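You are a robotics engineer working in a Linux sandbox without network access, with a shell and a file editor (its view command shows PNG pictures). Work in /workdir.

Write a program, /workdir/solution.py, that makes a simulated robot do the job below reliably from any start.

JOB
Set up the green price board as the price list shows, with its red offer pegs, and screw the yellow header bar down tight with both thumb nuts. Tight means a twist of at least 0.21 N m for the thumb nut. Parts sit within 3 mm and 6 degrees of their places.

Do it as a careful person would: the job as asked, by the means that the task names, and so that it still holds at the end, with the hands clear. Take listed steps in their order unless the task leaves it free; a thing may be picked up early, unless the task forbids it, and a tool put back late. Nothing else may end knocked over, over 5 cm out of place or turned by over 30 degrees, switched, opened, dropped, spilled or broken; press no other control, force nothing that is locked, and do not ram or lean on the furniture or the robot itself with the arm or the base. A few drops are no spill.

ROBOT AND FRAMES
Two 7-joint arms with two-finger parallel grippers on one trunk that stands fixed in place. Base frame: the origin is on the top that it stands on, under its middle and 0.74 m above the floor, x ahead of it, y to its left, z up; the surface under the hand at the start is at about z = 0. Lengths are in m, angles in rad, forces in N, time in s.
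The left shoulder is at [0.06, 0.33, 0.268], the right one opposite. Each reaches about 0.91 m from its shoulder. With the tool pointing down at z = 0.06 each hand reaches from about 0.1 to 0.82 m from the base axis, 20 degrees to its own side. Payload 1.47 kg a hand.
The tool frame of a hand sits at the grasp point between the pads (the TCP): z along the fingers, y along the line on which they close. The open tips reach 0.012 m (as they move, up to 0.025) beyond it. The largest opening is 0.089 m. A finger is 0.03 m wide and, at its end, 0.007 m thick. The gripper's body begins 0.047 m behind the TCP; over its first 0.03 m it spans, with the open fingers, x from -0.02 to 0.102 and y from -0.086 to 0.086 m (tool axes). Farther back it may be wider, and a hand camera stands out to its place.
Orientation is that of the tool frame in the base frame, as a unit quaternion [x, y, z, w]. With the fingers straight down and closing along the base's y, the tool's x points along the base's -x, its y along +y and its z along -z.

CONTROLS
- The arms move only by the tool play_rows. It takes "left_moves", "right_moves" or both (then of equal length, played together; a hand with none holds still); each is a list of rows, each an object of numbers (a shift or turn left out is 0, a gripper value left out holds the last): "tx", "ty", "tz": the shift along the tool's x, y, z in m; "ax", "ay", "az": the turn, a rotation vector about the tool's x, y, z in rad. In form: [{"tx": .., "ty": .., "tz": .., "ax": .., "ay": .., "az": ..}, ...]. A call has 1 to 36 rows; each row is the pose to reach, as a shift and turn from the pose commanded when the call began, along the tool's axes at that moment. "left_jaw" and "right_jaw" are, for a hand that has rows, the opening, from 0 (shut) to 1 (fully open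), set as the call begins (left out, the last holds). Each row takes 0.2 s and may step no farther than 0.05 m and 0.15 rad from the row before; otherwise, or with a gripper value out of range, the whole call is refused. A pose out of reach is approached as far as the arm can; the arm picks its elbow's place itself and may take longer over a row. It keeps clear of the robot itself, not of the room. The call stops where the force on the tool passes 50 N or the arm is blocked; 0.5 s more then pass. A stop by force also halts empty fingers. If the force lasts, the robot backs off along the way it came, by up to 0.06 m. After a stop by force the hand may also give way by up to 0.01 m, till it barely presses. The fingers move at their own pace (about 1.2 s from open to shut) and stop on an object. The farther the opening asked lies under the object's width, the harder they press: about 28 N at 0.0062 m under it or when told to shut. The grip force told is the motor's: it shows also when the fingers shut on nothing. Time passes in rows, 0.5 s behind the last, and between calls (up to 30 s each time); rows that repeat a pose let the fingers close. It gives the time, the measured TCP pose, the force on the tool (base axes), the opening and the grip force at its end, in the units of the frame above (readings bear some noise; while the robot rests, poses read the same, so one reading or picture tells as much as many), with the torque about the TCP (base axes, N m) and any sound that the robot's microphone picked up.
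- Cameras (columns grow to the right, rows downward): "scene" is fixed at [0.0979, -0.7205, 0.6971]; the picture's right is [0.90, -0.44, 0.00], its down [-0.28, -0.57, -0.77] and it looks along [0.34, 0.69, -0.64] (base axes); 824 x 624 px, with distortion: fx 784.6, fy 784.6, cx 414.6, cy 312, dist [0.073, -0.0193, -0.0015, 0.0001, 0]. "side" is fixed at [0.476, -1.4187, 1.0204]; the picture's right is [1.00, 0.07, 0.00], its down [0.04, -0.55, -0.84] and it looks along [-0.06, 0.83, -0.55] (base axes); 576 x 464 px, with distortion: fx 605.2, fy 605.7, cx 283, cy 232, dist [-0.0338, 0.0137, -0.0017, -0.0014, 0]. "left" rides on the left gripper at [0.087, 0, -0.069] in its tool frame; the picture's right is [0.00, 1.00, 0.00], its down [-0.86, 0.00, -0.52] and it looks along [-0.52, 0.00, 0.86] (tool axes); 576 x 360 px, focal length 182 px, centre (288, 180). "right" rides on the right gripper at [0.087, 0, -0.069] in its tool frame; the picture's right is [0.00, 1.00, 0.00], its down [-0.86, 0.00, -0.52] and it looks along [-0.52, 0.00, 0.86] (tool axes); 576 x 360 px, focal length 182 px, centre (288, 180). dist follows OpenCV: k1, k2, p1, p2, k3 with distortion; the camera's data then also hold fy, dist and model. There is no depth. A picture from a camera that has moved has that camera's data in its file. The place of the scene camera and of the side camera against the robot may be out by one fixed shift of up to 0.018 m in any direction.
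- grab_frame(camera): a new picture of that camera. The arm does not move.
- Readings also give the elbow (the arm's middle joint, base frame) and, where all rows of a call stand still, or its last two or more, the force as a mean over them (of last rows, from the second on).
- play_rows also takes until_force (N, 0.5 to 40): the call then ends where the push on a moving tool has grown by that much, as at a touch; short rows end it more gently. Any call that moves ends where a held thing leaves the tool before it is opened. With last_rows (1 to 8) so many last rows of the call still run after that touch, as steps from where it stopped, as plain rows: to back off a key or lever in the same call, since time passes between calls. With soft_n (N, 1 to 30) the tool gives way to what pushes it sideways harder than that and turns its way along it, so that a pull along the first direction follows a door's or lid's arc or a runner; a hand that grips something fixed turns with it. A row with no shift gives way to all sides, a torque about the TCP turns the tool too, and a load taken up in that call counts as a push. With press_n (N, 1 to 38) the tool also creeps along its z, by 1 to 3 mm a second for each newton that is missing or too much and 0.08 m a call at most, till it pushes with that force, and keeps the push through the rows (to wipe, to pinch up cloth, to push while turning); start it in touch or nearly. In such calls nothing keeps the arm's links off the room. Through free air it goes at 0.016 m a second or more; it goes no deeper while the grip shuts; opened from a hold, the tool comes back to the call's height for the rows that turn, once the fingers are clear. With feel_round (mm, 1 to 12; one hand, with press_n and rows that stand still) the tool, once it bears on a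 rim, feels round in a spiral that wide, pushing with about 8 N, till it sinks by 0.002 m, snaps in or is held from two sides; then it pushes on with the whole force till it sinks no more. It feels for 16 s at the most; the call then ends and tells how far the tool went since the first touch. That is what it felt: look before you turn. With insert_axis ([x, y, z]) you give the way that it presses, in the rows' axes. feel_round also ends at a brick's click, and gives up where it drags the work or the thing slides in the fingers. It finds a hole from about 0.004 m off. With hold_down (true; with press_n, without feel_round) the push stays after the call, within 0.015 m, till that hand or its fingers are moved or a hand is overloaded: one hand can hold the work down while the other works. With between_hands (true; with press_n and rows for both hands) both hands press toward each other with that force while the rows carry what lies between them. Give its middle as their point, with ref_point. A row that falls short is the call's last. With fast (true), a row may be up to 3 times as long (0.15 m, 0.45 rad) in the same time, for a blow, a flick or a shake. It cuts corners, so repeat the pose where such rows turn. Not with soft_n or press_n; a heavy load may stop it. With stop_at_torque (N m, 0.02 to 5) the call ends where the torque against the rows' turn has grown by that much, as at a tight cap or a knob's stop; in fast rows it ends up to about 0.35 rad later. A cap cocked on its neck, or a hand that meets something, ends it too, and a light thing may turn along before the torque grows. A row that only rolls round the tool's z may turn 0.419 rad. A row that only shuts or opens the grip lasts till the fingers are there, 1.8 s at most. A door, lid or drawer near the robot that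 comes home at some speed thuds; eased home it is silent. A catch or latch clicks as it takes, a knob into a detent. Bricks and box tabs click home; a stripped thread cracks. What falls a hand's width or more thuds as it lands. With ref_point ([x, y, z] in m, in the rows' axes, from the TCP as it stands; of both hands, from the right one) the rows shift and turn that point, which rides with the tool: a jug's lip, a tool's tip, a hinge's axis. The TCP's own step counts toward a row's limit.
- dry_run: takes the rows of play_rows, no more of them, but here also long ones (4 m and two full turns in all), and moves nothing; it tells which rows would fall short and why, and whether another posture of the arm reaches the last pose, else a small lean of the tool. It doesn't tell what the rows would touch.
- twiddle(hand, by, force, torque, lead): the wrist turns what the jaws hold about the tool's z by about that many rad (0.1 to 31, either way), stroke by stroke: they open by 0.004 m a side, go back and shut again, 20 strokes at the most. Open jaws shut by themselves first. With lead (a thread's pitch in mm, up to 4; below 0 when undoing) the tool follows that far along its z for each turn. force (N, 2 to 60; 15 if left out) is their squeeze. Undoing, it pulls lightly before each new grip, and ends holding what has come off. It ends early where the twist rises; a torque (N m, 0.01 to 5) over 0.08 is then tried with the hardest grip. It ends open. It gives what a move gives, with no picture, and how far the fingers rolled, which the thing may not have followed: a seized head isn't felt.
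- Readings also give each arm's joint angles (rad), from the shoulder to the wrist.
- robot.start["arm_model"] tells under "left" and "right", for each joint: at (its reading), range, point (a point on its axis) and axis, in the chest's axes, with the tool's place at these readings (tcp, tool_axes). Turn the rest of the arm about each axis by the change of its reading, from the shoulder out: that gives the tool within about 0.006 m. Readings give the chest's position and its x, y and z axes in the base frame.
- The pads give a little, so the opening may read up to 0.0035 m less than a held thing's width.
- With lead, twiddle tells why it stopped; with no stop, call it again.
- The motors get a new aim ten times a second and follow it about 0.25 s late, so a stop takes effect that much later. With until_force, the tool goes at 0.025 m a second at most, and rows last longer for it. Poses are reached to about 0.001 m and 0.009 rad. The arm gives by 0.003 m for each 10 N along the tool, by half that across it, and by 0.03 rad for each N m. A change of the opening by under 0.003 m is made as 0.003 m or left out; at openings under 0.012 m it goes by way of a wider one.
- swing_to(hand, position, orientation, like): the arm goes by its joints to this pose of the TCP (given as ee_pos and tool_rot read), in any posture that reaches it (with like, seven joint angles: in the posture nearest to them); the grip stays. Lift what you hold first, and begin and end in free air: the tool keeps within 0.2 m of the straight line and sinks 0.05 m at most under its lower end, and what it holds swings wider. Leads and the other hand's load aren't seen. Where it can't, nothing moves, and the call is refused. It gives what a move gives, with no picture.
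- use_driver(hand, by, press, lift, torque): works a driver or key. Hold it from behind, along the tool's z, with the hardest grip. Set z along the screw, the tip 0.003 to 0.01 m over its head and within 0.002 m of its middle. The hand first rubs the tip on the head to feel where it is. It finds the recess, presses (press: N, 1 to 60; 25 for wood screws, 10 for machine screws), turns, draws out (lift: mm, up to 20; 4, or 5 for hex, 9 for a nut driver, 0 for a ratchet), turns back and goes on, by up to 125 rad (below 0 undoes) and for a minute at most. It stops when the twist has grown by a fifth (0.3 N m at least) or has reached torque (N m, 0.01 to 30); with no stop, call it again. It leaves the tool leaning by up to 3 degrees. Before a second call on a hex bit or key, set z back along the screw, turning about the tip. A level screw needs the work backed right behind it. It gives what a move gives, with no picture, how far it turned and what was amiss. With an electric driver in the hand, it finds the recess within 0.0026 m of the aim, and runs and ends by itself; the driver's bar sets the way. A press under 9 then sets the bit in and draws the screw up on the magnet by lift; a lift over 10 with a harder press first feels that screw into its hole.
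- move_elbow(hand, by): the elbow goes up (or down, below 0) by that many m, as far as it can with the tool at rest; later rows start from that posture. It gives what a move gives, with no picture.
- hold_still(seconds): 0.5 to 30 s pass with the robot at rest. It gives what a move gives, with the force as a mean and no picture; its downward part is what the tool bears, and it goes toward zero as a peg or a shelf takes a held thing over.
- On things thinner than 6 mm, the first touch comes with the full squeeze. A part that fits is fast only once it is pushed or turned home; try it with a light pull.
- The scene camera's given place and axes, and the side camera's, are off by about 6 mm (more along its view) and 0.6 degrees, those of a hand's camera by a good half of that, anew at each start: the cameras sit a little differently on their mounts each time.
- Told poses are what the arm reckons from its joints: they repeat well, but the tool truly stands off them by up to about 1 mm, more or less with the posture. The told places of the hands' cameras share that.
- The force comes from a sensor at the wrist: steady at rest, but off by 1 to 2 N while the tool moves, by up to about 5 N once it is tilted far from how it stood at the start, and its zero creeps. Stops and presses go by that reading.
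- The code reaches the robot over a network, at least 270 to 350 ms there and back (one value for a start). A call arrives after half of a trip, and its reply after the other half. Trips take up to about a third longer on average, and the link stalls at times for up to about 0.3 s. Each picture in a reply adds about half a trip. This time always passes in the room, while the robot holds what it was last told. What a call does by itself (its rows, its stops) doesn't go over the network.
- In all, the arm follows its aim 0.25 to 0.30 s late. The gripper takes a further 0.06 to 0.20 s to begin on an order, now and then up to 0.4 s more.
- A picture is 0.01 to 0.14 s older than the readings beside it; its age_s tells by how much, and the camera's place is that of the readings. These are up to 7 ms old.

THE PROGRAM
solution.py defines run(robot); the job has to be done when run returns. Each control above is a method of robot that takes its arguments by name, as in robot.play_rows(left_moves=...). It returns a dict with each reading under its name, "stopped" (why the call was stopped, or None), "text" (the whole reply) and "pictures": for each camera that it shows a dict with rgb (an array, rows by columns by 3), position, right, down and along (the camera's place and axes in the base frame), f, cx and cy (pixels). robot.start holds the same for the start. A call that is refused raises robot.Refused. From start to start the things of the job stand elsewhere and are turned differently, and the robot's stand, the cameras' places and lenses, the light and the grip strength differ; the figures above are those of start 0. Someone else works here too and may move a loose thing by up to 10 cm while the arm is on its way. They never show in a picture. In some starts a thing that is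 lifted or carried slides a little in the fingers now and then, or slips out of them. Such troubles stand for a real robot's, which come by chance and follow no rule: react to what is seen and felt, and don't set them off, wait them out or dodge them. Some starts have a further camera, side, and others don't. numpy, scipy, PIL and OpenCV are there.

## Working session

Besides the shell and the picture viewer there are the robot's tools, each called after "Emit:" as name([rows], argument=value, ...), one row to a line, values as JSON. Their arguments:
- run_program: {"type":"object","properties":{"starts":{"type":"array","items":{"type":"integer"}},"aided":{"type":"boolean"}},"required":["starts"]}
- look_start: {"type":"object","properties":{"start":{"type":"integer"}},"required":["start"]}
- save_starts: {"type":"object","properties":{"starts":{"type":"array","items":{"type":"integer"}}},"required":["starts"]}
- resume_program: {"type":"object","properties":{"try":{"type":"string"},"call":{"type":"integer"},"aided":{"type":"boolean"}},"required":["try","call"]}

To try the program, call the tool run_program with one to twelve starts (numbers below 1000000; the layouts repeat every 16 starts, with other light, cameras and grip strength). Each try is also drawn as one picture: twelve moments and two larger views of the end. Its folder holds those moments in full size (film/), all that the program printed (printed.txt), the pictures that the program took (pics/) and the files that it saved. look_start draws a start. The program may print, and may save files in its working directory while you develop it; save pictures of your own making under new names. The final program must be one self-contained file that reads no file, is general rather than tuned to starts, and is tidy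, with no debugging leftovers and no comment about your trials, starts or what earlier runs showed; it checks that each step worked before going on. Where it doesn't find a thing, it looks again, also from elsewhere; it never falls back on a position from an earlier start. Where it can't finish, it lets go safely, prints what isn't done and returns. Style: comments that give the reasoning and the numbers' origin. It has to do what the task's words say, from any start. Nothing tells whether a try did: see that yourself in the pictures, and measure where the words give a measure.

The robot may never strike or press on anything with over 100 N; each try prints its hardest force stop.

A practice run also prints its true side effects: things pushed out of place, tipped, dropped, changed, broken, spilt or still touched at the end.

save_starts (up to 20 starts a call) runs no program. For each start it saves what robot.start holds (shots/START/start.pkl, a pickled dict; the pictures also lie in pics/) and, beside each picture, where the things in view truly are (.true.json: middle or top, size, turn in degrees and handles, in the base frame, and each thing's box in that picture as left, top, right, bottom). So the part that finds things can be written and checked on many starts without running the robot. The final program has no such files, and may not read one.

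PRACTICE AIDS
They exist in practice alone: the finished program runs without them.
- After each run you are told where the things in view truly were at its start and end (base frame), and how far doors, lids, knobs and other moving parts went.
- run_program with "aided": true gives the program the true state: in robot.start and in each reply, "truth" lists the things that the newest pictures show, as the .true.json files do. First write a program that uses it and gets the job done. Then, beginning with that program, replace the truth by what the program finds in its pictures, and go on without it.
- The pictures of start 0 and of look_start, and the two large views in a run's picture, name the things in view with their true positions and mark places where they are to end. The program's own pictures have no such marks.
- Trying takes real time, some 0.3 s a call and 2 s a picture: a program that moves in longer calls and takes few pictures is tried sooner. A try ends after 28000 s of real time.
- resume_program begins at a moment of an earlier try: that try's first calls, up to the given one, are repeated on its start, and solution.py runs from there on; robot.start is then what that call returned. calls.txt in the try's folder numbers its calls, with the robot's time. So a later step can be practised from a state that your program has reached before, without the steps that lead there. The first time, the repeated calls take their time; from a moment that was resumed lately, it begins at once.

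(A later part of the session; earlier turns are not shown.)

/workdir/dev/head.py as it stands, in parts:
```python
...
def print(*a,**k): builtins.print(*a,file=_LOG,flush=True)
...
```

View /workdir/view/a.png

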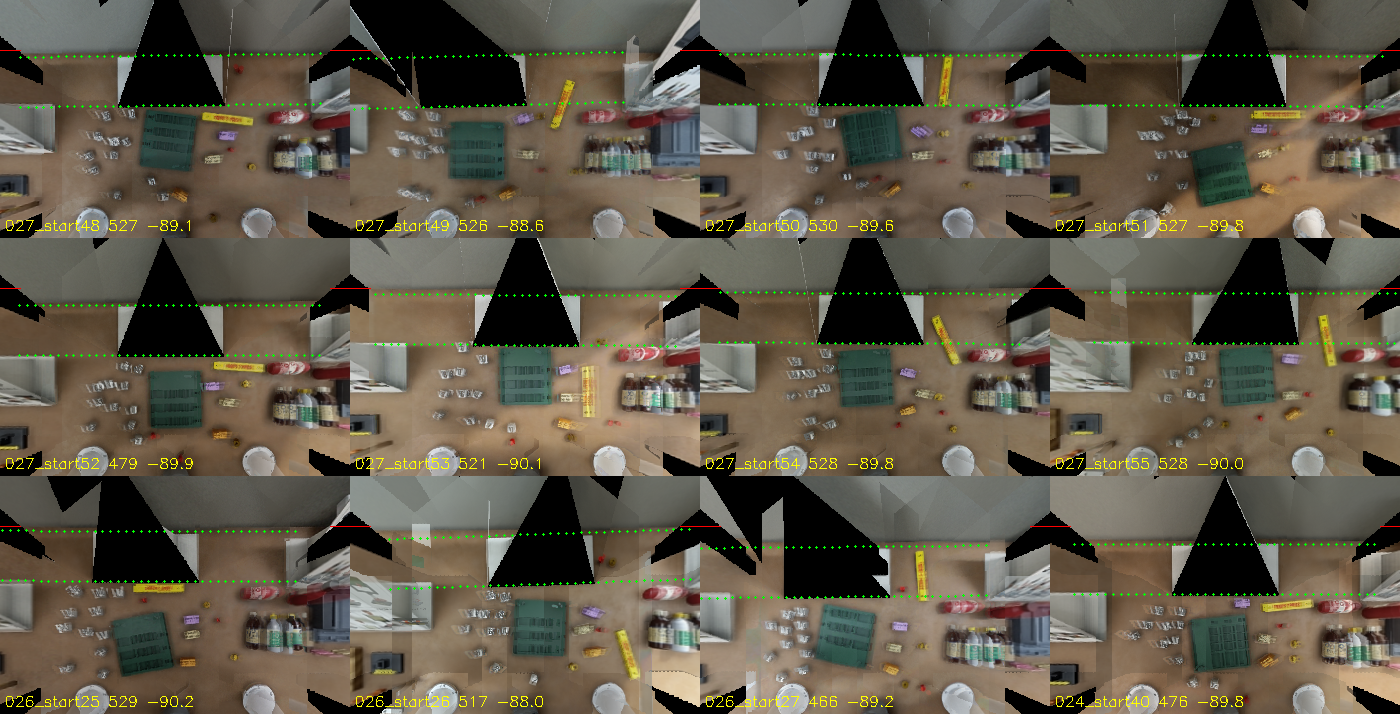

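```bash
cd /workdir; sed -n '/plan peg/,$p' runs/027_start52/log.txt | grep -v -e '^  check' -e '  grip ' -e 'in hand' -e ' board \[' | cut -c1-170 | awk '/stroke /{n++; if(n%6)next} {print}' | head -70; grep -h -e tight -e strokes -e '^real' runs/027_start{49,53,54,55}/log.txt; grep -h -B4 -A6 'did not close' runs/027_start54/log.txt | cut -c1-200
```

```text
plan peg left [169.1, 91.0, 0.0, -0.0] grip [0.0, 0.0, 34.6, 150.0] -1.00 to [83.0, -82.0, 11.0, 30.0] 1.8 t 659.7 
#47  close look True [0.4, -0.5, -0.0, -0.0]
  SWUNG
TROUBLE Trouble the fingers do not fit at the place of the peg [228.7, -85.9, 104.1, 91.1]
  set down [-0.3, -0.6, 0.1, 0.1]
plan peg right [332.0, 146.0, 0.0, -0.0] grip [0.0, 0.0, 34.6, -120.0] -1.00 to [83.0, -82.0, 11.0, 120.0] 2.7 t 334.8 
#49  confirm peg 0.31 51 [332.0, 146.0, 0.0, -0.0]
  close look False [0.0, 0.0, 0.0, -0.0]
#50#51#52#53#54hunt peg [332. 146.   0.] 5 0.90 [334.3, 150.1, 10.0, 135.3] [-1. -0.  0.]
plan peg right [80.7, -19.1, 0.0, -0.0] grip [9.5, -0.0, 36.5, 180.0] -0.87 to [308.0, -154.0, 0.0, -0.0] 4.8 t 748.4 SHIFT 1.0>1.0
#55  close look True [0.7, 0.4, 0.0, -0.0]
  set down [-0.1, -0.1, 0.1, 0.2]
plan peg right [308.0, -154.0, 0.0, -0.0] grip [0.0, 0.0, 34.6, -150.0] -1.00 to [83.0, -82.0, 11.0, 150.0] 1.7 t 792.9 
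#56  close look True [-0.8, 0.8, 0.0, 0.0]
  press [0.6, 0.3, 0.2, 0.1] [-1.2 -1.2 -5.7]
plan peg right [334.3, 150.1, 10.0, 135.3] grip [-21.9, 0.0, 30.3, 180.0] -0.50 to [332.0, -154.0, 0.0, 135.0] 5.9 t 822.1 SHIFT 0.0>1.0
#58  close look True [0.0, -0.4, 0.7, 0.0]
  set down [-0.1, 0.6, -0.7, 0.2]
plan peg right [332.0, -154.0, 0.0, -0.0] grip [0.0, 0.0, 34.6, -150.0] -1.00 to [83.0, 22.0, 11.0, 150.0] 1.7 t 853.8 
#59  close look True [0.4, 0.0, -0.0, 0.0]
  press [0.4, -0.2, 0.0, -0.2] [-0.9 -1.2 -5.2]
plan bar right [434.0, -247.9, 0.0, -93.5] grip [0.0, 0.0, 28.0, -0.0] -1.00 to [0.0, 87.0, 18.0, -0.0] 2.8 t 914.1 
#66  close look True [-0.6, 0.1, 0.0, -0.0]
  press [0.6, 0.7, -7.2, -0.0] [ 0.3 -1.6 -4.1]
  stopped stopped in row 2 (right hand): it sank and bears again, or is held from two sides; the commanded pose is now the measured one
  feel [1.5, -0.8, 0.6, -0.1] [1.8 1.  0.7]
plan nut right [367.4, -272.8, 0.0, -0.0] grip [0.0, 0.0, 29.9, 180.0] -1.00 to [-80.0, 87.0, 37.5, 150.0] 1.3 t 968.8 
#73  close look True [0.0, -0.6, -0.0, 0.0]
  press [1.6, 0.0, -0.0, 0.3] [-2.9 -0.5 -5.4]
  strokes -2.6999999999999997 2.85
  stroke [394.7, 80.6, 58.0, 77.7] [-0.08, 0.11, 0.06] 0.0273
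  stopped stopped in row 16 (right hand): the torque grew by the amount asked; the commanded pose is now the measured one
  not tight [0.14, 0.13, 0.08, 0.1, 0.08, 0.02, 0.12, 0.2, 0.21, 0.25, 0.22, 0.28, 0.23, 0.22, 0.2, 0.18, 0.17, 0.14, 0.1, 0.03, 0.09, 0.04, -0.02, 0.21, 0.25, 0.25, 0.2,
  stopped stopped in row 2 (right hand): the torque grew by the amount asked; the commanded pose is now the measured one
  not tight [0.24, 0.22, 0.17, 0.15, 0.16, 0.13, 0.12, 0.09, 0.05, 0.01, 0.11, 0.21, 0.29, 0.21, 0.22, 0.21, 0.19, 0.14, 0.13, 0.1, 0.1, 0.08, 0.06, 0.0, 0.16, 0.24, 0.25
  stopped stopped in row 2 (right hand): the torque grew by the amount asked; the commanded pose is now the measured one
  not tight [0.28, 0.24, 0.21, 0.18, 0.18, 0.09, 0.07, 0.04, 0.08, 0.07, -0.02, 0.12, 0.22, 0.24, 0.22, 0.2, 0.19, 0.21, 0.14, 0.1, 0.11, 0.11, 0.08, 0.03, 0.02, 0.18, 0.
  stopped stopped in row 2 (right hand): the torque grew by the amount asked; the commanded pose is now the measured one
  not tight [0.18, 0.25, 0.23, 0.22, 0.18, 0.15, 0.15, 0.13, 0.1, 0.07, 0.06, 0.02, 0.13, 0.22, 0.26, 0.25, 0.2, 0.21, 0.18, 0.14, 0.14, 0.1, 0.11, 0.05, -0.01, 0.0, 0.18
  stopped stopped in row 2 (right hand): the torque grew by the amount asked; the commanded pose is now the measured one
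  not tight [0.2, 0.26, 0.25, 0.24, 0.22, 0.19, 0.16, 0.17, 0.14, 0.08, 0.09, 0.06, 0.03, 0.15, 0.22, 0.26, 0.22, 0.19, 0.21, 0.17, 0.16, 0.15, 0.11, 0.08, 0.07, 0.01, 0.
  stopped stopped in row 2 (right hand): the torque grew by the amount asked; the commanded pose is now the measured one
  stroke [394.8, 80.4, 59.8, 31.8] [0.0, 0.15, -0.05] 0.0273
  not tight [0.11, 0.22, 0.26, 0.23, 0.18, 0.2, 0.16, 0.1, 0.13, 0.07, 0.07, 0.06, 0.0, 0.12, 0.21, 0.29, 0.21, 0.22, 0.19, 0.14, 0.13, 0.15, 0.11, 0.09, 0.06, 0.0, 0.08,
  stopped stopped in row 3 (right hand): the torque grew by the amount asked; the commanded pose is now the measured one
  tight [0.12, 0.21, 0.3] [395.3, 80.6, 59.9, 29.5]
plan nut right [137.9, -241.7, -0.0, 0.0] grip [2.1, 3.7, 31.4, -120.0] -0.87 to [332.0, 146.0, 0.0, -15.0] 3.6 t 1435.6 SHIFT 1.0>1.0
#76  close look True [0.4, 0.4, -0.0, 0.0]
  set down [0.6, 0.3, -0.1, -0.1]
plan nut right [332.0, 146.0, 0.0, -0.0] grip [0.0, 0.0, 29.9, -120.0] -1.00 to [80.0, 87.0, 37.5, 180.0] 1.5 t 1475.5 
#77  close look True [-0.2, 0.1, 0.0, 0.0]
  press [-0.8, 0.7, -7.4, 0.2] [ 0.1 -1.2 -3.8]
  stopped stopped in row 2 (right hand): it sank and bears again, or is held from two sides; the commanded pose is now the measured one
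  feel [1.8, -1.1, 0.2, -0.1] [-1.2  1.   0.4]
  strokes -0.75 3.15
  stroke [396.7, -79.8, 59.0, 150.1] [-0.05, 0.13, 0.07] 0.0276
  stopped stopped in row 25 (right hand): the torque grew by the amount asked; the commanded pose is now the measured one
  not tight [0.11, 0.14, 0.15, 0.11, 0.13, 0.11, 0.08, 0.04, 0.06, 0.17, 0.21, 0.27, 0.19, 0.29, 0.26, 0.24, 0.22, 0.16, 0.18, 0.15, 0.14, 0.13, 0.07, 0.04, 0.01, 0.19, 0
  stopped stopped in row 2 (right hand): the torque grew by the amount asked; the commanded pose is now the measured one
  stroke [396.6, -80.1, 59.9, 12.2] [0.02, 0.14, -0.05] 0.0273
  not tight [0.2, 0.26, 0.27, 0.21, 0.21, 0.16, 0.17, 0.13, 0.13, 0.11, -0.02, 0.0, 0.03, 0.18, 0.25, 0.28, 0.24, 0.21, 0.19, 0.15, 0.16, 0.11, 0.02, 0.07, 0.08, 0.02, 0.
  stopped stopped in row 2 (right hand): the torque grew by the amount asked; the commanded pose is now the measured one
  not tight [0.12, 0.2, 0.21, 0.27, 0.23, 0.17, 0.14, 0.15, 0.11, 0.11, 0.06, 0.05, 0.01, -0.01, 0.15, 0.21, 0.23, 0.22, 0.16, 0.18, 0.14, 0.15, 0.12, 0.08, 0.07, 0.04, -
  stopped stopped in row 3 (right hand): the torque grew by the amount asked; the commanded pose is now the measured one
  not tight [0.03, 0.17, 0.25, 0.24, 0.21, 0.23, 0.2, 0.19, 0.17, 0.12, 0.13, 0.05, 0.08, 0.03, 0.14, 0.23, 0.21, 0.23, 0.19, 0.18, 0.21, 0.15, 0.14, 0.14, 0.11, 0.07, -0
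  stopped stopped in row 3 (right hand): the torque grew by the amount asked; the commanded pose is now the measured one
OVER BUDGET
real 2101 cpu 173
  strokes -2.85 2.55
  tight [0.1, 0.11, 0.15, 0.15, 0.15, 0.13, 0.09, 0.03, 0.13, 0.2, 0.2, 0.26, 0.27, 0.31] [434.6, 106.9, 59.9, -77.9]
  strokes -3.15 1.7999999999999998
  tight [0.22, 0.22, 0.26, 0.3] [434.8, 267.5, 59.7, -67.7]
real 1315 cpu 155
  strokes -2.85 2.55
  tight [0.05, 0.09, 0.09, 0.04, 0.1, 0.09, 0.17, 0.17, 0.16, 0.23, 0.27, 0.34] [482.8, -74.8, 59.6, -13.3]
  strokes -2.25 3.0
  tight [0.16, 0.21, 0.16, 0.13, 0.14, 0.1, 0.02, 0.1, 0.16, 0.21, 0.23, 0.31] [481.0, 85.4, 59.9, -77.1]
real 1382 cpu 156
  strokes -0.8999999999999999 3.15
  not tight [0.13, 0.14, 0.12, 0.2, 0.26, 0.24, 0.23, 0.21, 0.18, 0.2, 0.17, 0.14, 0.12, 0.09, 0.02, 0.05, 0.21, 0.29, 0.27, 0.22, 0.24, 0.2, 0.18, 0.16, 0.17, 0.13, 0.12, 0.07, 0.03, 0.14]
  tight [0.1, 0.09, 0.02, 0.16, 0.25, 0.26, 0.27, 0.24, 0.23, 0.19, 0.17, 0.16, 0.15, 0.13, 0.11, 0.05, 0.03, 0.21, 0.27, 0.32] [474.0, 122.0, 60.0, -20.3]
  strokes -3.15 2.1
  tight [0.07, 0.04, 0.11, 0.13, 0.19, 0.13, 0.19, 0.25, 0.32] [483.5, -38.5, 60.5, -16.4]
real 1778 cpu 250
  strokes -3.15 1.95
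  tight [0.05, 0.09, 0.16, 0.16, 0.22, 0.23, 0.25, 0.3] [478.2, -0.7, 59.6, -12.3]
  strokes -3.15 1.7999999999999998
  tight [0.05, 0.11, 0.12, 0.19, 0.23, 0.22, 0.28, 0.29, 0.32] [489.6, -160.1, 59.4, -44.9]
real 1278 cpu 135
  press [0.5, -0.1, 0.1, 0.2] [-1.5  0.9 -4.7]
plan 1 left [247.3, -9.3, 13.0, -45.0] grip [18.9, 0.0, 31.9, -0.0] -0.71 to [332.0, -118.0, 0.0, 180.0] 5.3 t 705.7 SHIFT 0.0>1.0
#45  close look True [-0.0, 1.8, 2.3, -0.0]
  grip 0.0 [-0.3, -0.1, 0.3, 0.0]
TROUBLE Trouble the fingers did not close on the 1 [203.2, 34.8, 96.8, -43.4]
#46#47#48#49#50hunt 1 [235.4   4.6   0. ] 5 0.86 [269.7, -92.4, 13.5, -44.6] [ 1. -0.  0.]
#51#52#53#54#55#56hunt 1 [258.3 -81.2   0. ] 8 0.89 [269.8, -92.6, 13.6, -44.8] [1. 0. 0.]
plan 1 right [269.6, -92.5, 13.6, -45.1] grip [16.8, -0.0, 29.8, 180.0] -0.71 to [236.0, 2.0, 0.0, -135.0] 5.8 t 814.2 SHIFT 0.0>1.0
#57  close look True [-0.0, 0.1, 0.3, 0.0]
  grip 0.03 [-0.1, -0.3, 0.0, -0.2]
  set down [-1.3, 0.4, -0.2, 0.0]
```

```bash
cd /workdir; cat src/45_fallen.py; grep -h '^  check' runs/027*/log.txt | awk '{l=$2; if(l~/^[0-9]$/)l="digit"; if(l=="drink"){l="name"; $0=$1" "l" "$4" "$5" "$6" x "$NF}; s=substr($3,2); if(!(l in m)||s<m[l])m[l]=s; d=substr($5,2); if(d>D[l])D[l]=d; c[l]++; if(!(l in p)||$NF<p[l])p[l]=$NF} END{for(l in m)print l,c[l],"min support",m[l],"max d",D[l],"min print",p[l]}'
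```

```text
# --------------------------------------------------------------------------------------
# Finding a part that has fallen, and may lie any way round and on top of others
# --------------------------------------------------------------------------------------

# log(red / green) and log(green / blue), less those of the table; for vivid things, their paler spots.
TINTS = {"table": (0, 0), "board": (-0.6, -0.09), "number": (-0.19, -0.2), "pine": (-0.14, 0.03),
         "softener": (0, -0.5), "drink mix": (0.2, 0.5), "peg": (0.7, -0.08), "nut": (0.05, 1.0), "bar": (0.05, 1.0)}
LOOK_ALIKES = ({"nut", "bar", "drink mix"}, {"bar", "peg"})  # brass in the shade, and red print
SURE = 0.7  # true poses get 0.7 to 0.95 of their edges matched, and chance ones up to 0.65


def evidence(view, room, label):
    """1 where a picture has a part's colour, -1 where it has another, 0 where known things interfere."""
    def kind(name):
        return name if name in TINTS else "number"

    alike = {kind(label)}.union(*(group for group in LOOK_ALIKES if label in group))
    tints = view.tint - room.table_tint(view)
    misses = {name: length(tints - tint) for name, tint in TINTS.items()}
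    others = np.min([miss for name, miss in misses.items() if name not in alike], 0)
    signs = np.clip((others - misses[kind(label)]) / 0.06, -1, 1).astype(np.float32)
    signs[(view.grey < 25) & (signs < 0) & (view.green < 0)] = 0  # too dark to have a colour
    signs = cv2.morphologyEx(signs, cv2.MORPH_CLOSE, np.ones((4, 4), np.uint8))
    for thing in room.parts():
        covered = np.zeros(signs.shape, np.uint8)
        view.paint(covered, place(thing.pose, thing.shape.points))
        covered = cv2.dilate(covered, np.ones((3, 3), np.uint8)) > 0
        signs[covered] = np.maximum(signs[covered], 0) * (kind(thing.label) not in alike)
    return signs * view.open_pixels([sheet_box(room.sheet)])


def likely_poses(shape, filled, point, count=10):
    """Unlike poses near a point that keep a shape within the space that the pictures allow."""
    chance, cell = np.random.default_rng(0), 2 * MM
    steps = np.arange(-1, 1, cell / (shape.size[0] + 0.02)) * (shape.size[0] + 0.02)
    heights = np.arange(-0.01, 0.1, cell)
    volume = ndimage.gaussian_filter(filled(grid(point[0] + steps, point[1] + steps, heights)), 0.8)
    origin = np.array([point[0] + steps[0], point[1] + steps[0], heights[0]])
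    probes = shape.points[chance.permutation(len(shape.points))[:60]] - shape.middle
    probes -= MM * np.sign(probes)

    def merit(turns, middles):
        cells = (probes @ turns.as_matrix().transpose(0, 2, 1) + middles[:, None] - origin) / cell
        values = ndimage.map_coordinates(volume, np.moveaxis(cells, 2, 0), order=0, cval=-1)
        # Of two poses that fit alike, the lower one is the likelier.
        return values.mean(1) - 3 * middles[:, 2]

    turns = Rotation.from_quat(chance.normal(size=(20000, 4)))
    middles = point + chance.normal(size=(20000, 3)) * (0.2 * shape.size[0], 0.2 * shape.size[0], 4 * MM)
    best = np.argsort(-merit(turns, middles))[:120]
    turns, middles = turns[best], middles[best]
    for spread in np.geomspace(4 * MM, 0.7 * MM, 8):
        parents = np.repeat(np.arange(120), 40)
        nudges = chance.normal(size=(len(parents), 6)) * spread * (np.arange(len(parents)) % 40 > 0)[:, None]
        turns = turns[parents] * Rotation.from_rotvec(nudges[:, 3:] / (length(shape.size) - shape.size) / 1.2)
        middles = middles[parents] + nudges[:, :3]
        merits = merit(turns, middles).reshape(120, 40)
        best = np.arange(120) * 40 + merits.argmax(1)
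        turns, middles = turns[best], middles[best]
    poses, axes = [], slice(0 if shape in LETTERING else 2, 3)
    for k in np.argsort(-merits.max(1)):
        pose = frame(middles[k], turns[k].as_rotvec()) @ frame(-shape.middle)
        if len(poses) < count and all(np.abs(pose - other)[:3, axes].max() > 0.3 for other in poses):
            poses.append(pose)
    return poses


def rival_poses(shape, pose, floors):
    """Poses that take up nearly the same space as a given one: turned over, or come to rest."""
    turns = Rotation.create_group("O" if shape is NUMBER else "D4" if shape is NAME else "D2", "X")
    poses = [pose @ frame(shape.middle, turn) @ frame(-shape.middle) for turn in turns.as_rotvec()]
    x, y, _ = place(pose, shape.middle)
    level = pose[:3, np.abs(pose[2, :3]).argmin()]
    for floor, rest in itertools.product(floors, rests(shape)):
        count = 4 if shape in LETTERING else 1 if abs(rest[2, 2]) > 0.9 else 8
        yaws = np.arctan2(level[1], level[0]) + np.arange(count) * 2 * np.pi / count
        poses += [flat(x, y, floor, yaw) @ rest for yaw in yaws]
    return poses


def best_pose(views, masks, lost, filled, fits):
    """Of several fits, the one that explains most: edges, colour and print."""
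    shape, most = lost.shape, max(each.count for each in fits) + 1

    def merit(match):
        inner = place(match.pose, shape.middle + 0.9 * (shape.points - shape.middle))
        total = (match.support - 0.4) * match.count / most + 0.3 * filled(inner).mean()
        if shape in LETTERING:
            prints = [LETTERING[shape].compare(view, mask, match.pose @ LETTERING[shape].face, 2)
                      for view, mask in zip(views, masks)]
            scores = [score * (label == lost.label) for score, label, _ in prints if label]
            total += 0.4 * (max(scores) - 0.5) if scores else 0
        return total

    return max(sorted(fits, key=lambda each: -each.support)[:20], key=merit)


def find_fallen(views, room, lost):
    """The best match for a lost part within 25 cm of where it was; its score is its edges' support.

    Colour tells which space it may take up in all pictures at once, and edges tell the rest.
    """
    shape, maps = lost.shape, [evidence(view, room, lost.label) for view in views]
    masks = [view.open_pixels([sheet_box(room.sheet)]) for view in views]
    # The board counts as solid up to the floors of its pockets.
    solids = [Box(room.board, BOARD.size / 2 * (1, 1, 0) + UP * POCKET_FLOOR)] + [each.box() for each in room.parts()]

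    def filled(points):
        signs = np.array([view.sample(signs, points, 0) for view, signs in zip(views, maps)])
        share = (signs.sum(0) + np.minimum(signs, 0).sum(0)) / np.maximum(np.abs(signs).sum(0), 3)
        share, hopeful = np.where(points[..., 2] < -MM, -1, np.maximum(share, -1)), share > -1
        for box in solids:
            share[hopeful] = np.where(distance_to(box, points[hopeful]) < -3 * MM, -1, share[hopeful])
        return share

    def settle(poses):
        return [fit(views, masks, shape, pose, ANY_WAY, (4, 3, 2, 1.2)) for pose in poses]

    steps, (x, y, _) = np.arange(-0.25, 0.25, 4 * MM), lost.middle()
    points = grid(x + steps, y + steps, np.arange(2 * MM, 0.075, 4 * MM))
    bulk = ndimage.gaussian_filter(np.maximum(filled(points), 0), 1.6, mode="constant")
    peaks = (bulk == ndimage.maximum_filter(bulk, 9 if shape is not BAR else 41)) & (bulk > 0.15)
    points, bulk = points[peaks], bulk[peaks]
    # Near places come first, and those where something tall stood before come last.
    bulk *= np.exp(-length(points - (x, y, 0)) / 0.2) / (1 + 2 * (room.height_at(points) > 0.08))
    best = Thing(lost.label, shape, lost.pose)
    for peak in points[np.argsort(-bulk)[:4]]:
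        floors = (POCKET_FLOOR, BOARD_TOP) if distance_to(room.board_box(), peak * (1, 1, 0)) < 0 else (0,)
        fits = settle(likely_poses(shape, filled, peak))
        for _ in range(2):
            match = best_pose(views, masks, lost, filled, fits)
            fits += settle(rival_poses(shape, match.pose, floors))
            if gap(match.pose, best_pose(views, masks, lost, filled, fits).pose)[0] < 2 * MM:
                break
        match = best_pose(views, masks, lost, filled, fits)
        if match.support > best.score and filled(place(match.pose, shape.middle[None]))[0] > -0.5:
            best = Thing(lost.label, shape, squared(shape, match.pose), match.support)
        if best.score > SURE:
            break
    return best


def squared(shape, pose):
    """A pose rid of small errors if it stands on the table; a round part's with its y axis level."""
    if Thing(None, shape, pose).stands():
        return flat(*place(pose, shape.middle)[:2], 0, yaw_of(pose) * (shape in LETTERING))
    if shape in LETTERING:
        return pose
    axis = pose[:3, 2]
    level = unit(np.cross(UP, axis + (1e-6, 0, 0)))
    return from_axes(pose[:3, 3], [np.cross(level, axis), level, axis])


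def in_place(views, room, thing):
    """Whether the upper face of a part on the board shows within 2.6 mm of its place, and rightly printed."""
    lid, masks = LIDS[thing.shape], [room.mask_for(view, thing) for view in views]
    freedom = ANY_WAY if thing.shape in LETTERING else ANY_WAY[:5] + FIXED[5:]
    found = fit(views, masks, lid, thing.pose, freedom, (4, 3, 2, 1.2))
    miss = length(place(found.pose, lid.points) - place(thing.pose, lid.points)).max()
    score, label = 0, None
    if thing.shape in LETTERING:
        lettering = LETTERING[thing.shape]
        score, label, _ = max((lettering.compare(view, mask, found.pose @ lettering.face, 2)
                               for view, mask in zip(views, masks)), key=lambda match: match[0])
    log("  check", thing.label, "s%.2f n%d d%.1f" % (found.support, found.count, miss * 1000), label, "%.2f" % score)  #DBG
    return found.support > 0.55 and miss < 2.6 * MM and (label == thing.label or score < 0.88)
pine 28 min support 0.94 max d 1.2 min print 0.86
nut 11 min support 0.61 max d 2.9 min print 0.00
name 28 min support 0.92 max d 0.9 min print 0.88
softener 28 min support 0.94 max d 1.2 min print 0.84
peg 40 min support 0.79 max d 1.7 min print 0.00
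digit 252 min support 0.81 max d 1.5 min print 0.95
bar 13 min support 0.75 max d 2.2 min print 0.89
```

```bash
cd /workdir; grep -l twiddle runs/*/calls.txt; grep -l twiddle exp/* runs/*/solution.py | head; for f in $(grep -l twiddle runs/*/calls.txt); do d=$(dirname $f); echo == $d; cat $d/log.txt $d/printed.txt 2>/dev/null | grep -i -A1 -e twid -e rolled -e twist | cut -c1-420 | head -14; done; ls exp
```

```text
runs/009_start8/calls.txt
runs/012_start8/calls.txt
runs/016_start8/calls.txt
runs/009_start8/solution.py
runs/010_start8/solution.py
runs/011_start8/solution.py
runs/012_start8/solution.py
runs/016_start8/solution.py
== runs/009_start8
twiddle 1.0 t 175.9 [198.1 100.5  76.6] F [0.0, -0.3, 0.0] T [0.04, 0.0, 0.0] w 0.0 22.8 q7 2.07 | the grip shut on nothing ['fingers rolled: 0.0', 'strokes: 0', 'stopped: the grip shut on nothing']
[0.699, 0.715, 0.0, 0.0]
--
twiddle 2.5 t 179.3 [198.1 100.5  76.6] F [-0.2, -0.3, -0.2] T [0.04, -0.03, 0.0] w 0.0 22.8 q7 2.07 | the jaws are shut, and hold nothing ['fingers rolled: 0.0', 'strokes: 0', 'stopped: the jaws are shut, and hold nothing']
[0.699, 0.715, 0.0, 0.0]
--
twiddle 6.283 t 182.8 [198.1 100.5  76.6] F [-0.3, -0.3, 0.0] T [0.04, -0.04, 0.0] w 0.0 22.4 q7 2.07 | the jaws are shut, and hold nothing ['fingers rolled: 0.0', 'strokes: 0', 'stopped: the jaws are shut, and hold nothing']
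[0.699, 0.715, 0.0, 0.0]
--
twiddle 6.283 t 186.2 [198.1 100.5  76.6] F [-0.2, -0.4, -0.1] T [0.06, -0.03, 0.0] w 0.0 22.6 q7 2.07 | the jaws are shut, and hold nothing ['fingers rolled: 0.0', 'strokes: 0', 'stopped: the jaws are shut, and hold nothing']
[0.699, 0.715, 0.0, 0.0]
== runs/012_start8
twiddle 1.0 t 149.6 [200.8  99.4  68.7] F [-0.4, -0.4, 0.1] T [0.06, -0.05, 0.02] w 0.0412 0.1 q7 2.621 | None ['fingers rolled: 0.995', 'strokes: 1']
[0.96, -0.28, -0.003, -0.001]
--
twiddle 2.5 t 191.2 [199.8  99.4  68.8] F [-0.2, -0.3, 0.2] T [0.05, -0.02, 0.0] w 0.0416 0.1 q7 1.002 | None ['fingers rolled: 2.496', 'strokes: 5']
[0.862, 0.507, 0.002, -0.007]
--
twiddle 6.283 t 260.0 [200.3  96.1  69.8] F [-0.4, 0.1, 0.1] T [-0.01, -0.04, 0.0] w 0.042 0.0 q7 3.061 | None ['fingers rolled: 4.503', 'strokes: 10']
[0.86, -0.51, -0.007, -0.007]
--
twiddle 31 t 328.3 [197.6  97.9  71.6] F [-0.5, 0.0, 0.0] T [0.01, -0.09, 0.0] w 0.0424 0.0 q7 2.946 | None ['fingers rolled: 6.597', 'strokes: 9']
[0.884, -0.467, -0.011, -0.01]
--
twiddle 31 t 388.5 [197.   96.4  73.4] F [0.0, -0.9, 0.9] T [0.12, -0.02, 0.0] w 0.0 22.4 q7 3.061 | the grip shut on nothing ['fingers rolled: 5.253', 'strokes: 6', 'stopped: the grip shut on nothing']
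[0.845, -0.534, -0.014, -0.014]
== runs/016_start8
twiddle 0.25 t 395.4 [201.1  97.2  58.2] F [-0.3, 0.2, -0.1] T [-0.02, -0.05, -0.01] w 0.0416 0.1 q7 -0.044 | None ['fingers rolled: 0.593', 'strokes: 1']
[('price board', [0.288, 0.019, 0.023], 6.0)]
twiddle 0.4 t 402.4 [201.3  97.3  58.2] F [-0.4, -0.5, 0.1] T [0.08, -0.06, 0.0] w 0.042 0.1 q7 0.557 | None ['fingers rolled: 0.593', 'strokes: 1']
[('price board', [0.289, 0.019, 0.023], 6.0)]
twiddle 0.6 t 409.4 [200.6  97.5  58.2] F [-0.2, 0.3, 0.1] T [-0.03, -0.04, 0.0] w 0.042 0.1 q7 1.161 | None ['fingers rolled: 0.593', 'strokes: 1']
[('price board', [0.289, 0.019, 0.023], 6.0)]
drops.py
gather.py
settle.py
window.py
```

```bash
cd /workdir; awk '$2>1000 && $2<1160' runs/027_start52/calls.txt | awk '{printf "%s:%s:%s  ", $1,$2,substr($4,1,4)} END{print ""}' | cut -c1-2500; grep -c stroke runs/027_start52/log.txt; sed -n '/strokes -2.69/,/not tight/p' runs/027_start52/log.txt | cut -c1-150
```

```text
502:1001.7:play  503:1002.5:dry_  504:1003.8:play  505:1004.1:grab  506:1005.7:play  507:1009.4:play  508:1010.9:play  509:1011.4:dry_  510:1012.0:dry_  511:1013.5:play  512:1015.8:play  513:1017.1:play  514:1018.5:play  515:1024.2:play  516:1029.7:play  517:1031.2:play  518:1034.9:play  519:1036.2:play  520:1037.7:play  521:1043.4:play  522:1048.9:play  523:1050.7:play  524:1054.5:play  525:1055.7:play  526:1057.3:play  527:1063.0:play  528:1068.5:play  529:1070.0:play  530:1073.7:play  531:1075.0:play  532:1076.5:play  533:1082.2:play  534:1087.7:play  535:1089.2:play  536:1092.8:play  537:1094.2:play  538:1095.6:play  539:1101.3:play  540:1106.8:play  541:1108.1:play  542:1111.8:play  543:1113.1:play  544:1114.8:play  545:1120.9:play  546:1126.3:play  547:1127.6:play  548:1131.3:play  549:1132.7:play  550:1134.2:play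  551:1139.9:play  552:1144.0:play  553:1145.3:play  554:1148.6:play  555:1149.9:play  556:1151.3:play  557:1152.4:play  558:1153.5:play  559:1154.6:play  560:1155.8:play  561:1156.8:play  562:1157.9:play  563:1159.0:play  
29
  strokes -2.6999999999999997 2.85
  stroke [394.6, 80.4, 57.3, 77.4] [-0.14, 0.04, 0.04] 0.0273
  stroke [394.8, 80.6, 58.5, 77.4] [-0.09, 0.06, 0.07] 0.0276
  stroke [394.6, 80.6, 58.4, 77.5] [-0.12, 0.07, 0.05] 0.0279
  stroke [394.5, 80.2, 57.8, 77.6] [-0.09, 0.11, 0.05] 0.0267
  stroke [394.7, 80.5, 57.4, 77.4] [-0.11, 0.12, 0.07] 0.0279
  stroke [394.7, 80.6, 58.0, 77.7] [-0.08, 0.11, 0.06] 0.0273
  stopped stopped in row 16 (right hand): the torque grew by the amount asked; the commanded pose is now the measured one
  stroke [395.0, 80.2, 58.1, 131.8] [-0.07, 0.09, -0.04] 0.0276
  not tight [0.14, 0.13, 0.08, 0.1, 0.08, 0.02, 0.12, 0.2, 0.21, 0.25, 0.22, 0.28, 0.23, 0.22, 0.2, 0.18, 0.17, 0.14, 0.1, 0.03, 0.09, 0.04, -0.02, 0.
```

```bash
cd /workdir; cp solution.py /tmp/dev_solution.py; cat > solution.py <<'E'
import numpy as np
L=open('log.txt','w')
def log(*a): print(*a,file=L,flush=True)
def run(robot):
    def P(rows,**k):
        r=robot.play_rows(right_moves=rows,**k); return r
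    def show(tag,r): log(tag,'T',r['right_ft_torque'],'F',r['right_force'],'w',r['right_opening'],'g',r['right_finger_force'],'q7',r['right_joint angles'][6],r['right_ee_pos'],r['stopped'])
    S=[{'tx':0.}]
    for n in (1,1,1,1,4,4,4,4): show('zero%d'%n,P(S*n))
    for _ in range(3): show('hold',robot.hold_still(seconds=1))
    r=P(S,right_jaw=0); show('shut',r); log(r['text'])
    for i in range(30): show('step',P([{'az':.04}]*3))
    def regrip(back):
        P(S,right_jaw=.4); n=int(back/.4)+1; P([{'az':-back*(k+1)/n} for k in range(n)]); show('open',P(S*3)); show('shut',P(S,right_jaw=0))
    regrip(1.2)
    for step in (.02,.05,.12,.3):
        for lim in (.24,.28,.32,.38):
            n=int(.7/step)+1; q=P(S)['right_joint angles'][6]
            r=P([{'az':step*(k+1)} for k in range(n)],stop_at_torque=lim); show('roll %.2f lim %.2f'%(step,lim),r)
            regrip(abs(r['right_joint angles'][6]-q)+.001)
    P(S,right_jaw=.4)
    for tq in (.25,.3,.4):
        r=robot.twiddle(hand='right',by=.6,force=60,torque=tq); show('twiddle %.2f'%tq,r); log(r['text'])
E
```

```text
(no output)
```

Emit:
resume_program(try="027_start52", call=555)

```text
start 52: the program ran to its end; ended at 1422 s after 146 calls; force stops 0; side effects: none; picture: runs/028_start52/film.png
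truly, at the start (base frame, m): price board middle [0.309, -0.001, 0.023], turned -89.0 degrees; pine name block middle [0.296, -0.203, 0.016], turned -98.0 degrees; number one block middle [0.368, 0.258, 0.016], turned -76.0 degrees; number two block middle [0.204, 0.331, 0.016], turned -103.0 degrees; number zero block middle [0.425, 0.145, 0.016], turned -110.0 degrees; offer peg middle [0.17, 0.091, 0.012], turned 85.0 degrees; softener name block middle [0.36, -0.148, 0.016], turned -86.0 degrees; number one block middle [0.27, 0.167, 0.016], turned -93.0 degrees; number seven block middle [0.154, 0.148, 0.016], turned -96.0 degrees; number five block middle [0.437, 0.201, 0.016], turned -116.0 degrees; drink mix name block middle [0.175, -0.175, 0.016], turned -89.0 degrees; number three block middle [0.3, 0.302, 0.016], turned -70.0 degrees; number four block middle [0.362, 0.202, 0.016], turned -93.0 degrees; number nine block middle [0.21, 0.175, 0.016], turned -108.0 degrees; offer peg middle [0.081, -0.019, 0.012], turned 33.0 degrees; header bar middle [0.434, -0.248, 0.006], turned -94.0 degrees
truly, at the end (base frame, m): price board middle [0.31, -0.001, 0.023], turned -89.0 degrees; pine name block middle [0.331, 0.061, 0.027], turned -89.0 degrees; number one block middle [0.332, 0.011, 0.027], turned -89.0 degrees; number two block middle [0.332, -0.021, 0.027], turned -89.0 degrees; number zero block middle [0.332, -0.051, 0.027], turned -89.0 degrees; offer peg middle [0.332, -0.084, 0.023], turned 149.0 degrees; softener name block middle [0.279, 0.06, 0.027], turned -89.0 degrees; number one block middle [0.28, 0.011, 0.027], turned -90.0 degrees; number seven block middle [0.28, -0.02, 0.027], turned -89.0 degrees; number five block middle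 [0.28, -0.052, 0.027], turned -89.0 degrees; drink mix name block middle [0.227, 0.059, 0.027], turned -89.0 degrees; number three block middle [0.227, 0.009, 0.027], turned -89.0 degrees; number four block middle [0.228, -0.021, 0.027], turned -90.0 degrees; number nine block middle [0.228, -0.052, 0.027], turned -90.0 degrees; offer peg middle [0.229, -0.085, 0.023], turned 94.0 degrees; header bar middle [0.396, -0.001, 0.024], turned -89.0 degrees
```

```bash
cd /workdir; awk '!/^(open|shut) /||NR<16' runs/028_start52/log.txt | cut -c1-330 | sed 's/; the commanded pose is now the measured one//; s/F \[[^]]*\]//; s/\[0\.39[0-9]*, 0\.08[0-9]*, //' | head -130
```

```text
zero1 T [-0.06, 0.09, 0.03]  w 0.0348 g 0.0 q7 -2.468 0.0591] None
zero1 T [-0.07, 0.1, 0.04]  w 0.0348 g 0.0 q7 -2.468 0.0591] None
zero1 T [-0.08, 0.09, 0.04]  w 0.0348 g 0.1 q7 -2.468 0.0591] None
zero1 T [-0.08, 0.08, 0.04]  w 0.0348 g 0.1 q7 -2.468 0.0591] None
zero4 T [-0.09, 0.09, 0.04]  w 0.0348 g 0.1 q7 -2.468 0.0591] None
zero4 T [-0.07, 0.08, 0.04]  w 0.0348 g 0.0 q7 -2.468 0.0591] None
zero4 T [-0.08, 0.09, 0.04]  w 0.0348 g 0.0 q7 -2.468 0.0591] None
zero4 T [-0.08, 0.1, 0.04]  w 0.0348 g 0.1 q7 -2.468 0.0591] None
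hold T [-0.08, 0.1, 0.04]  w 0.0348 g 0.1 q7 -2.468 0.0591] None
hold T [-0.08, 0.09, 0.05]  w 0.0348 g 0.1 q7 -2.468 0.0591] None
hold T [-0.08, 0.1, 0.04]  w 0.0348 g 0.1 q7 -2.468 0.0591] None
shut T [-0.06, 0.09, 0.03]  w 0.0279 g 20.4 q7 -2.468 0.0591] None
clock: 1168.0
left_ee_pos: [0.2302, 0.5007, 0.3499]
left_tool_rot: [0.383, 0.924, -0.001, 0.0]
left_force: [0.1, 0.8, -1.3]
left_mean force: [-0.02, 0.6, -1.15]
left_ft_torque: [-0.12, 0.0, -0.01]
left_opening: 0.0267
left_finger_force: 0.0
left_joint angles: [0.089, -0.384, -0.602, 1.997, 2.927, -1.47, -1.243]
left_elbow: [-0.007, 0.366, 0.5561]
right_ee_pos: 0.0591]
right_tool_rot: [-0.308, 0.951, 0.001, -0.002]
right_force: [0.0, 1.5, -0.8]
right_mean force: [0.4, 0.97, -0.7]
right_ft_torque: [-0.06, 0.09, 0.03]
right_opening: 0.0279
right_finger_force: 20.4
right_joint angles: [0.113, 0.621, 0.85, 1.957, -0.618, 0.846, -2.468]
right_elbow: [0.253, -0.268, 0.4861]
right joints allow a turn about the tool's z of: [6.283, -0.873]
chest position: [-0.0001, -0.0, 0.2679]
chest axes: [[1.0, 0.0, 0.0], [0.0, 1.0, 0.0], [0.0, 0.0, 1.0]]
step T [-0.06, 0.08, 0.13]  w 0.0279 g 19.9 q7 -2.435 0.0591] None
step T [0.0, 0.15, 0.08]  w 0.0279 g 20.0 q7 -2.4 0.0591] None
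step T [-0.05, 0.08, 0.11]  w 0.0279 g 20.0 q7 -2.361 0.059] None
step T [-0.07, 0.08, 0.08]  w 0.0276 g 19.6 q7 -2.327 0.059] None
step T [-0.08, 0.11, 0.11]  w 0.0276 g 19.3 q7 -2.29 0.059] None
step T [0.0, 0.12, 0.02]  w 0.0273 g 19.5 q7 -2.253 0.059] None
step T [-0.12, 0.05, 0.17]  w 0.0273 g 20.3 q7 -2.22 0.059] None
step T [-0.13, 0.09, 0.18]  w 0.0273 g 19.8 q7 -2.187 0.059] None
step T [-0.16, 0.07, 0.25]  w 0.0273 g 20.3 q7 -2.15 0.059] None
step T [0.0, 0.11, 0.2]  w 0.0273 g 20.0 q7 -2.114 0.059] None
step T [-0.22, 0.1, 0.23]  w 0.0273 g 19.4 q7 -2.077 0.059] None
step T [-0.12, 0.09, 0.25]  w 0.0273 g 19.9 q7 -2.04 0.0589] None
step T [-0.05, 0.12, 0.19]  w 0.0276 g 19.8 q7 -2.005 0.0589] None
step T [-0.02, 0.15, 0.15]  w 0.0276 g 20.0 q7 -1.969 0.0588] None
step T [0.01, 0.11, 0.18]  w 0.0276 g 20.0 q7 -1.932 0.0588] None
step T [-0.12, 0.09, 0.21]  w 0.0279 g 20.2 q7 -1.901 0.0588] None
step T [-0.12, 0.1, 0.17]  w 0.0279 g 20.4 q7 -1.862 0.0587] None
step T [-0.02, 0.13, 0.13]  w 0.0279 g 19.5 q7 -1.824 0.0587] None
step T [-0.02, 0.14, 0.08]  w 0.0279 g 19.4 q7 -1.789 0.059] None
step T [-0.01, 0.16, 0.09]  w 0.0276 g 19.9 q7 -1.744 0.0591] None
step T [-0.03, 0.15, 0.06]  w 0.0276 g 19.6 q7 -1.712 0.0592] None
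step T [-0.05, 0.12, 0.08]  w 0.0276 g 20.2 q7 -1.672 0.0593] None
step T [0.02, 0.13, 0.03]  w 0.0273 g 20.2 q7 -1.641 0.0594] None
step T [-0.04, 0.14, 0.2]  w 0.0273 g 19.9 q7 -1.607 0.0595] None
step T [-0.07, 0.16, 0.21]  w 0.0273 g 20.3 q7 -1.569 0.0595] None
step T [-0.06, 0.09, 0.29]  w 0.0273 g 19.8 q7 -1.538 0.0595] None
step T [0.03, 0.14, 0.23]  w 0.0276 g 19.8 q7 -1.503 0.0595] None
step T [-0.04, 0.12, 0.2]  w 0.0276 g 20.4 q7 -1.464 0.0596] None
step T [-0.08, 0.09, 0.19]  w 0.0279 g 19.8 q7 -1.428 0.0597] None
step T [-0.13, 0.12, 0.16]  w 0.0279 g 20.1 q7 -1.396 0.0597] None
roll 0.02 lim 0.24 T [0.0, 0.15, -0.03]  w 0.0273 g 20.0 q7 -2.004 0.0593] stopped in row 27 (right hand): the torque grew by the amount asked
roll 0.02 lim 0.28 T [-0.03, 0.12, 0.17]  w 0.0279 g 19.9 q7 -1.785 0.0592] None
roll 0.02 lim 0.32 T [-0.1, 0.11, -0.05]  w 0.0273 g 19.9 q7 -1.972 0.0589] stopped in row 23 (right hand): the torque grew by the amount asked
roll 0.02 lim 0.38 T [-0.06, 0.09, 0.16]  w 0.0279 g 20.0 q7 -1.679 0.0588] None
roll 0.05 lim 0.24 T [-0.06, 0.1, 0.12]  w 0.0276 g 20.2 q7 -1.62 0.0585] None
roll 0.05 lim 0.28 T [-0.01, 0.1, 0.01]  w 0.0273 g 19.6 q7 -1.962 0.0589] stopped in row 7 (right hand): the torque grew by the amount asked
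roll 0.05 lim 0.32 T [-0.12, 0.09, 0.18]  w 0.0273 g 19.6 q7 -1.532 0.0585] None
roll 0.05 lim 0.38 T [-0.1, 0.11, 0.28]  w 0.0273 g 19.7 q7 -1.466 0.0585] None
roll 0.12 lim 0.24 T [-0.08, 0.08, 0.05]  w 0.0273 g 19.9 q7 -1.943 0.0587] stopped in row 3 (right hand): the torque grew by the amount asked
roll 0.12 lim 0.28 T [-0.07, 0.08, 0.04]  w 0.0273 g 19.6 q7 -1.943 0.0587] stopped in row 3 (right hand): the torque grew by the amount asked
roll 0.12 lim 0.32 T [-0.08, 0.1, 0.23]  w 0.0276 g 19.4 q7 -1.365 0.0586] None
roll 0.12 lim 0.38 T [-0.08, 0.12, 0.22]  w 0.0279 g 19.3 q7 -1.295 0.0586] None
roll 0.30 lim 0.24 T [-0.1, 0.11, 0.06]  w 0.0273 g 20.0 q7 -1.052 0.0583] None
roll 0.30 lim 0.28 T [-0.07, 0.09, 0.02]  w 0.0276 g 20.0 q7 -1.429 0.0588] stopped in row 2 (right hand): the torque grew by the amount asked
roll 0.30 lim 0.32 T [-0.02, 0.09, 0.28]  w 0.0276 g 19.7 q7 -0.955 0.0586] None
roll 0.30 lim 0.38 T [-0.04, 0.13, 0.23]  w 0.0279 g 19.6 q7 -0.869 0.0587] None
twiddle 0.25 T [-0.09, 0.11, 0.04]  w 0.0417 g 0.1 q7 -1.461 0.0583] the twist at the wrist rose to the torque asked for
clock: 1408.2
left_ee_pos: [0.2303, 0.5007, 0.3499]
left_tool_rot: [0.383, 0.924, -0.001, 0.0]
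left_force: [0.4, 0.2, -1.3]
left_mean force: [0.35, 0.15, -1.45]
left_ft_torque: [-0.03, 0.04, 0.0]
left_opening: 0.0267
left_finger_force: 0.0
left_joint angles: [0.089, -0.384, -0.602, 1.997, 2.927, -1.47, -1.243]
left_elbow: [-0.007, 0.366, 0.5561]
right_ee_pos: 0.0583]
right_tool_rot: [0.239, 0.971, -0.001, 0.002]
right_force: [0.8, 0.5, -0.9]
right_mean force: [1.01, 0.3, -0.84]
right_ft_torque: [-0.09, 0.11, 0.04]
right_opening: 0.0417
right_finger_force: 0.1
right_joint angles: [0.288, 0.532, 0.648, 1.974, -0.454, 0.784, -1.461]
right_elbow: [0.228, -0.2469, 0.4991]
chest position: [-0.0001, -0.0, 0.2679]
chest axes: [[1.0, 0.0, 0.0], [0.0, 1.0, 0.0], [0.0, 0.0, 1.0]]
fingers rolled: 0.14
strokes: 2
stopped: the twist at the wrist rose to the torque asked for
twiddle 0.30 T [-0.06, 0.12, 0.04]  w 0.042 g 0.0 q7 -0.918 0.0582] None
clock: 1415.0
left_ee_pos: [0.2302, 0.5007, 0.3499]
left_tool_rot: [0.383, 0.924, -0.001, 0.0]
left_force: [0.4, 0.2, -1.2]
left_mean force: [0.33, 0.26, -1.37]
left_ft_torque: [-0.02, 0.03, 0.0]
left_opening: 0.0267
left_finger_force: 0.0
left_joint angles: [0.089, -0.384, -0.602, 1.997, 2.927, -1.47, -1.243]
left_elbow: [-0.007, 0.366, 0.5561]
right_ee_pos: 0.0582]
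right_tool_rot: [0.515, 0.857, -0.002, 0.003]
right_force: [0.8, 0.4, -0.9]
right_mean force: [1.06, 0.75, -0.98]
right_ft_torque: [-0.06, 0.12, 0.04]
right_opening: 0.042
right_finger_force: 0.0
right_joint angles: [0.389, 0.499, 0.536, 1.976, -0.368, 0.766, -0.918]
right_elbow: [0.2159, -0.237, 0.5042]
chest position: [-0.0001, -0.0, 0.2679]
chest axes: [[1.0, 0.0, 0.0], [0.0, 1.0, 0.0], [0.0, 0.0, 1.0]]
fingers rolled: 0.593
strokes: 1
twiddle 0.40 T [-0.05, 0.11, 0.03]  w 0.042 g 0.1 q7 -0.374 0.0581] None
```

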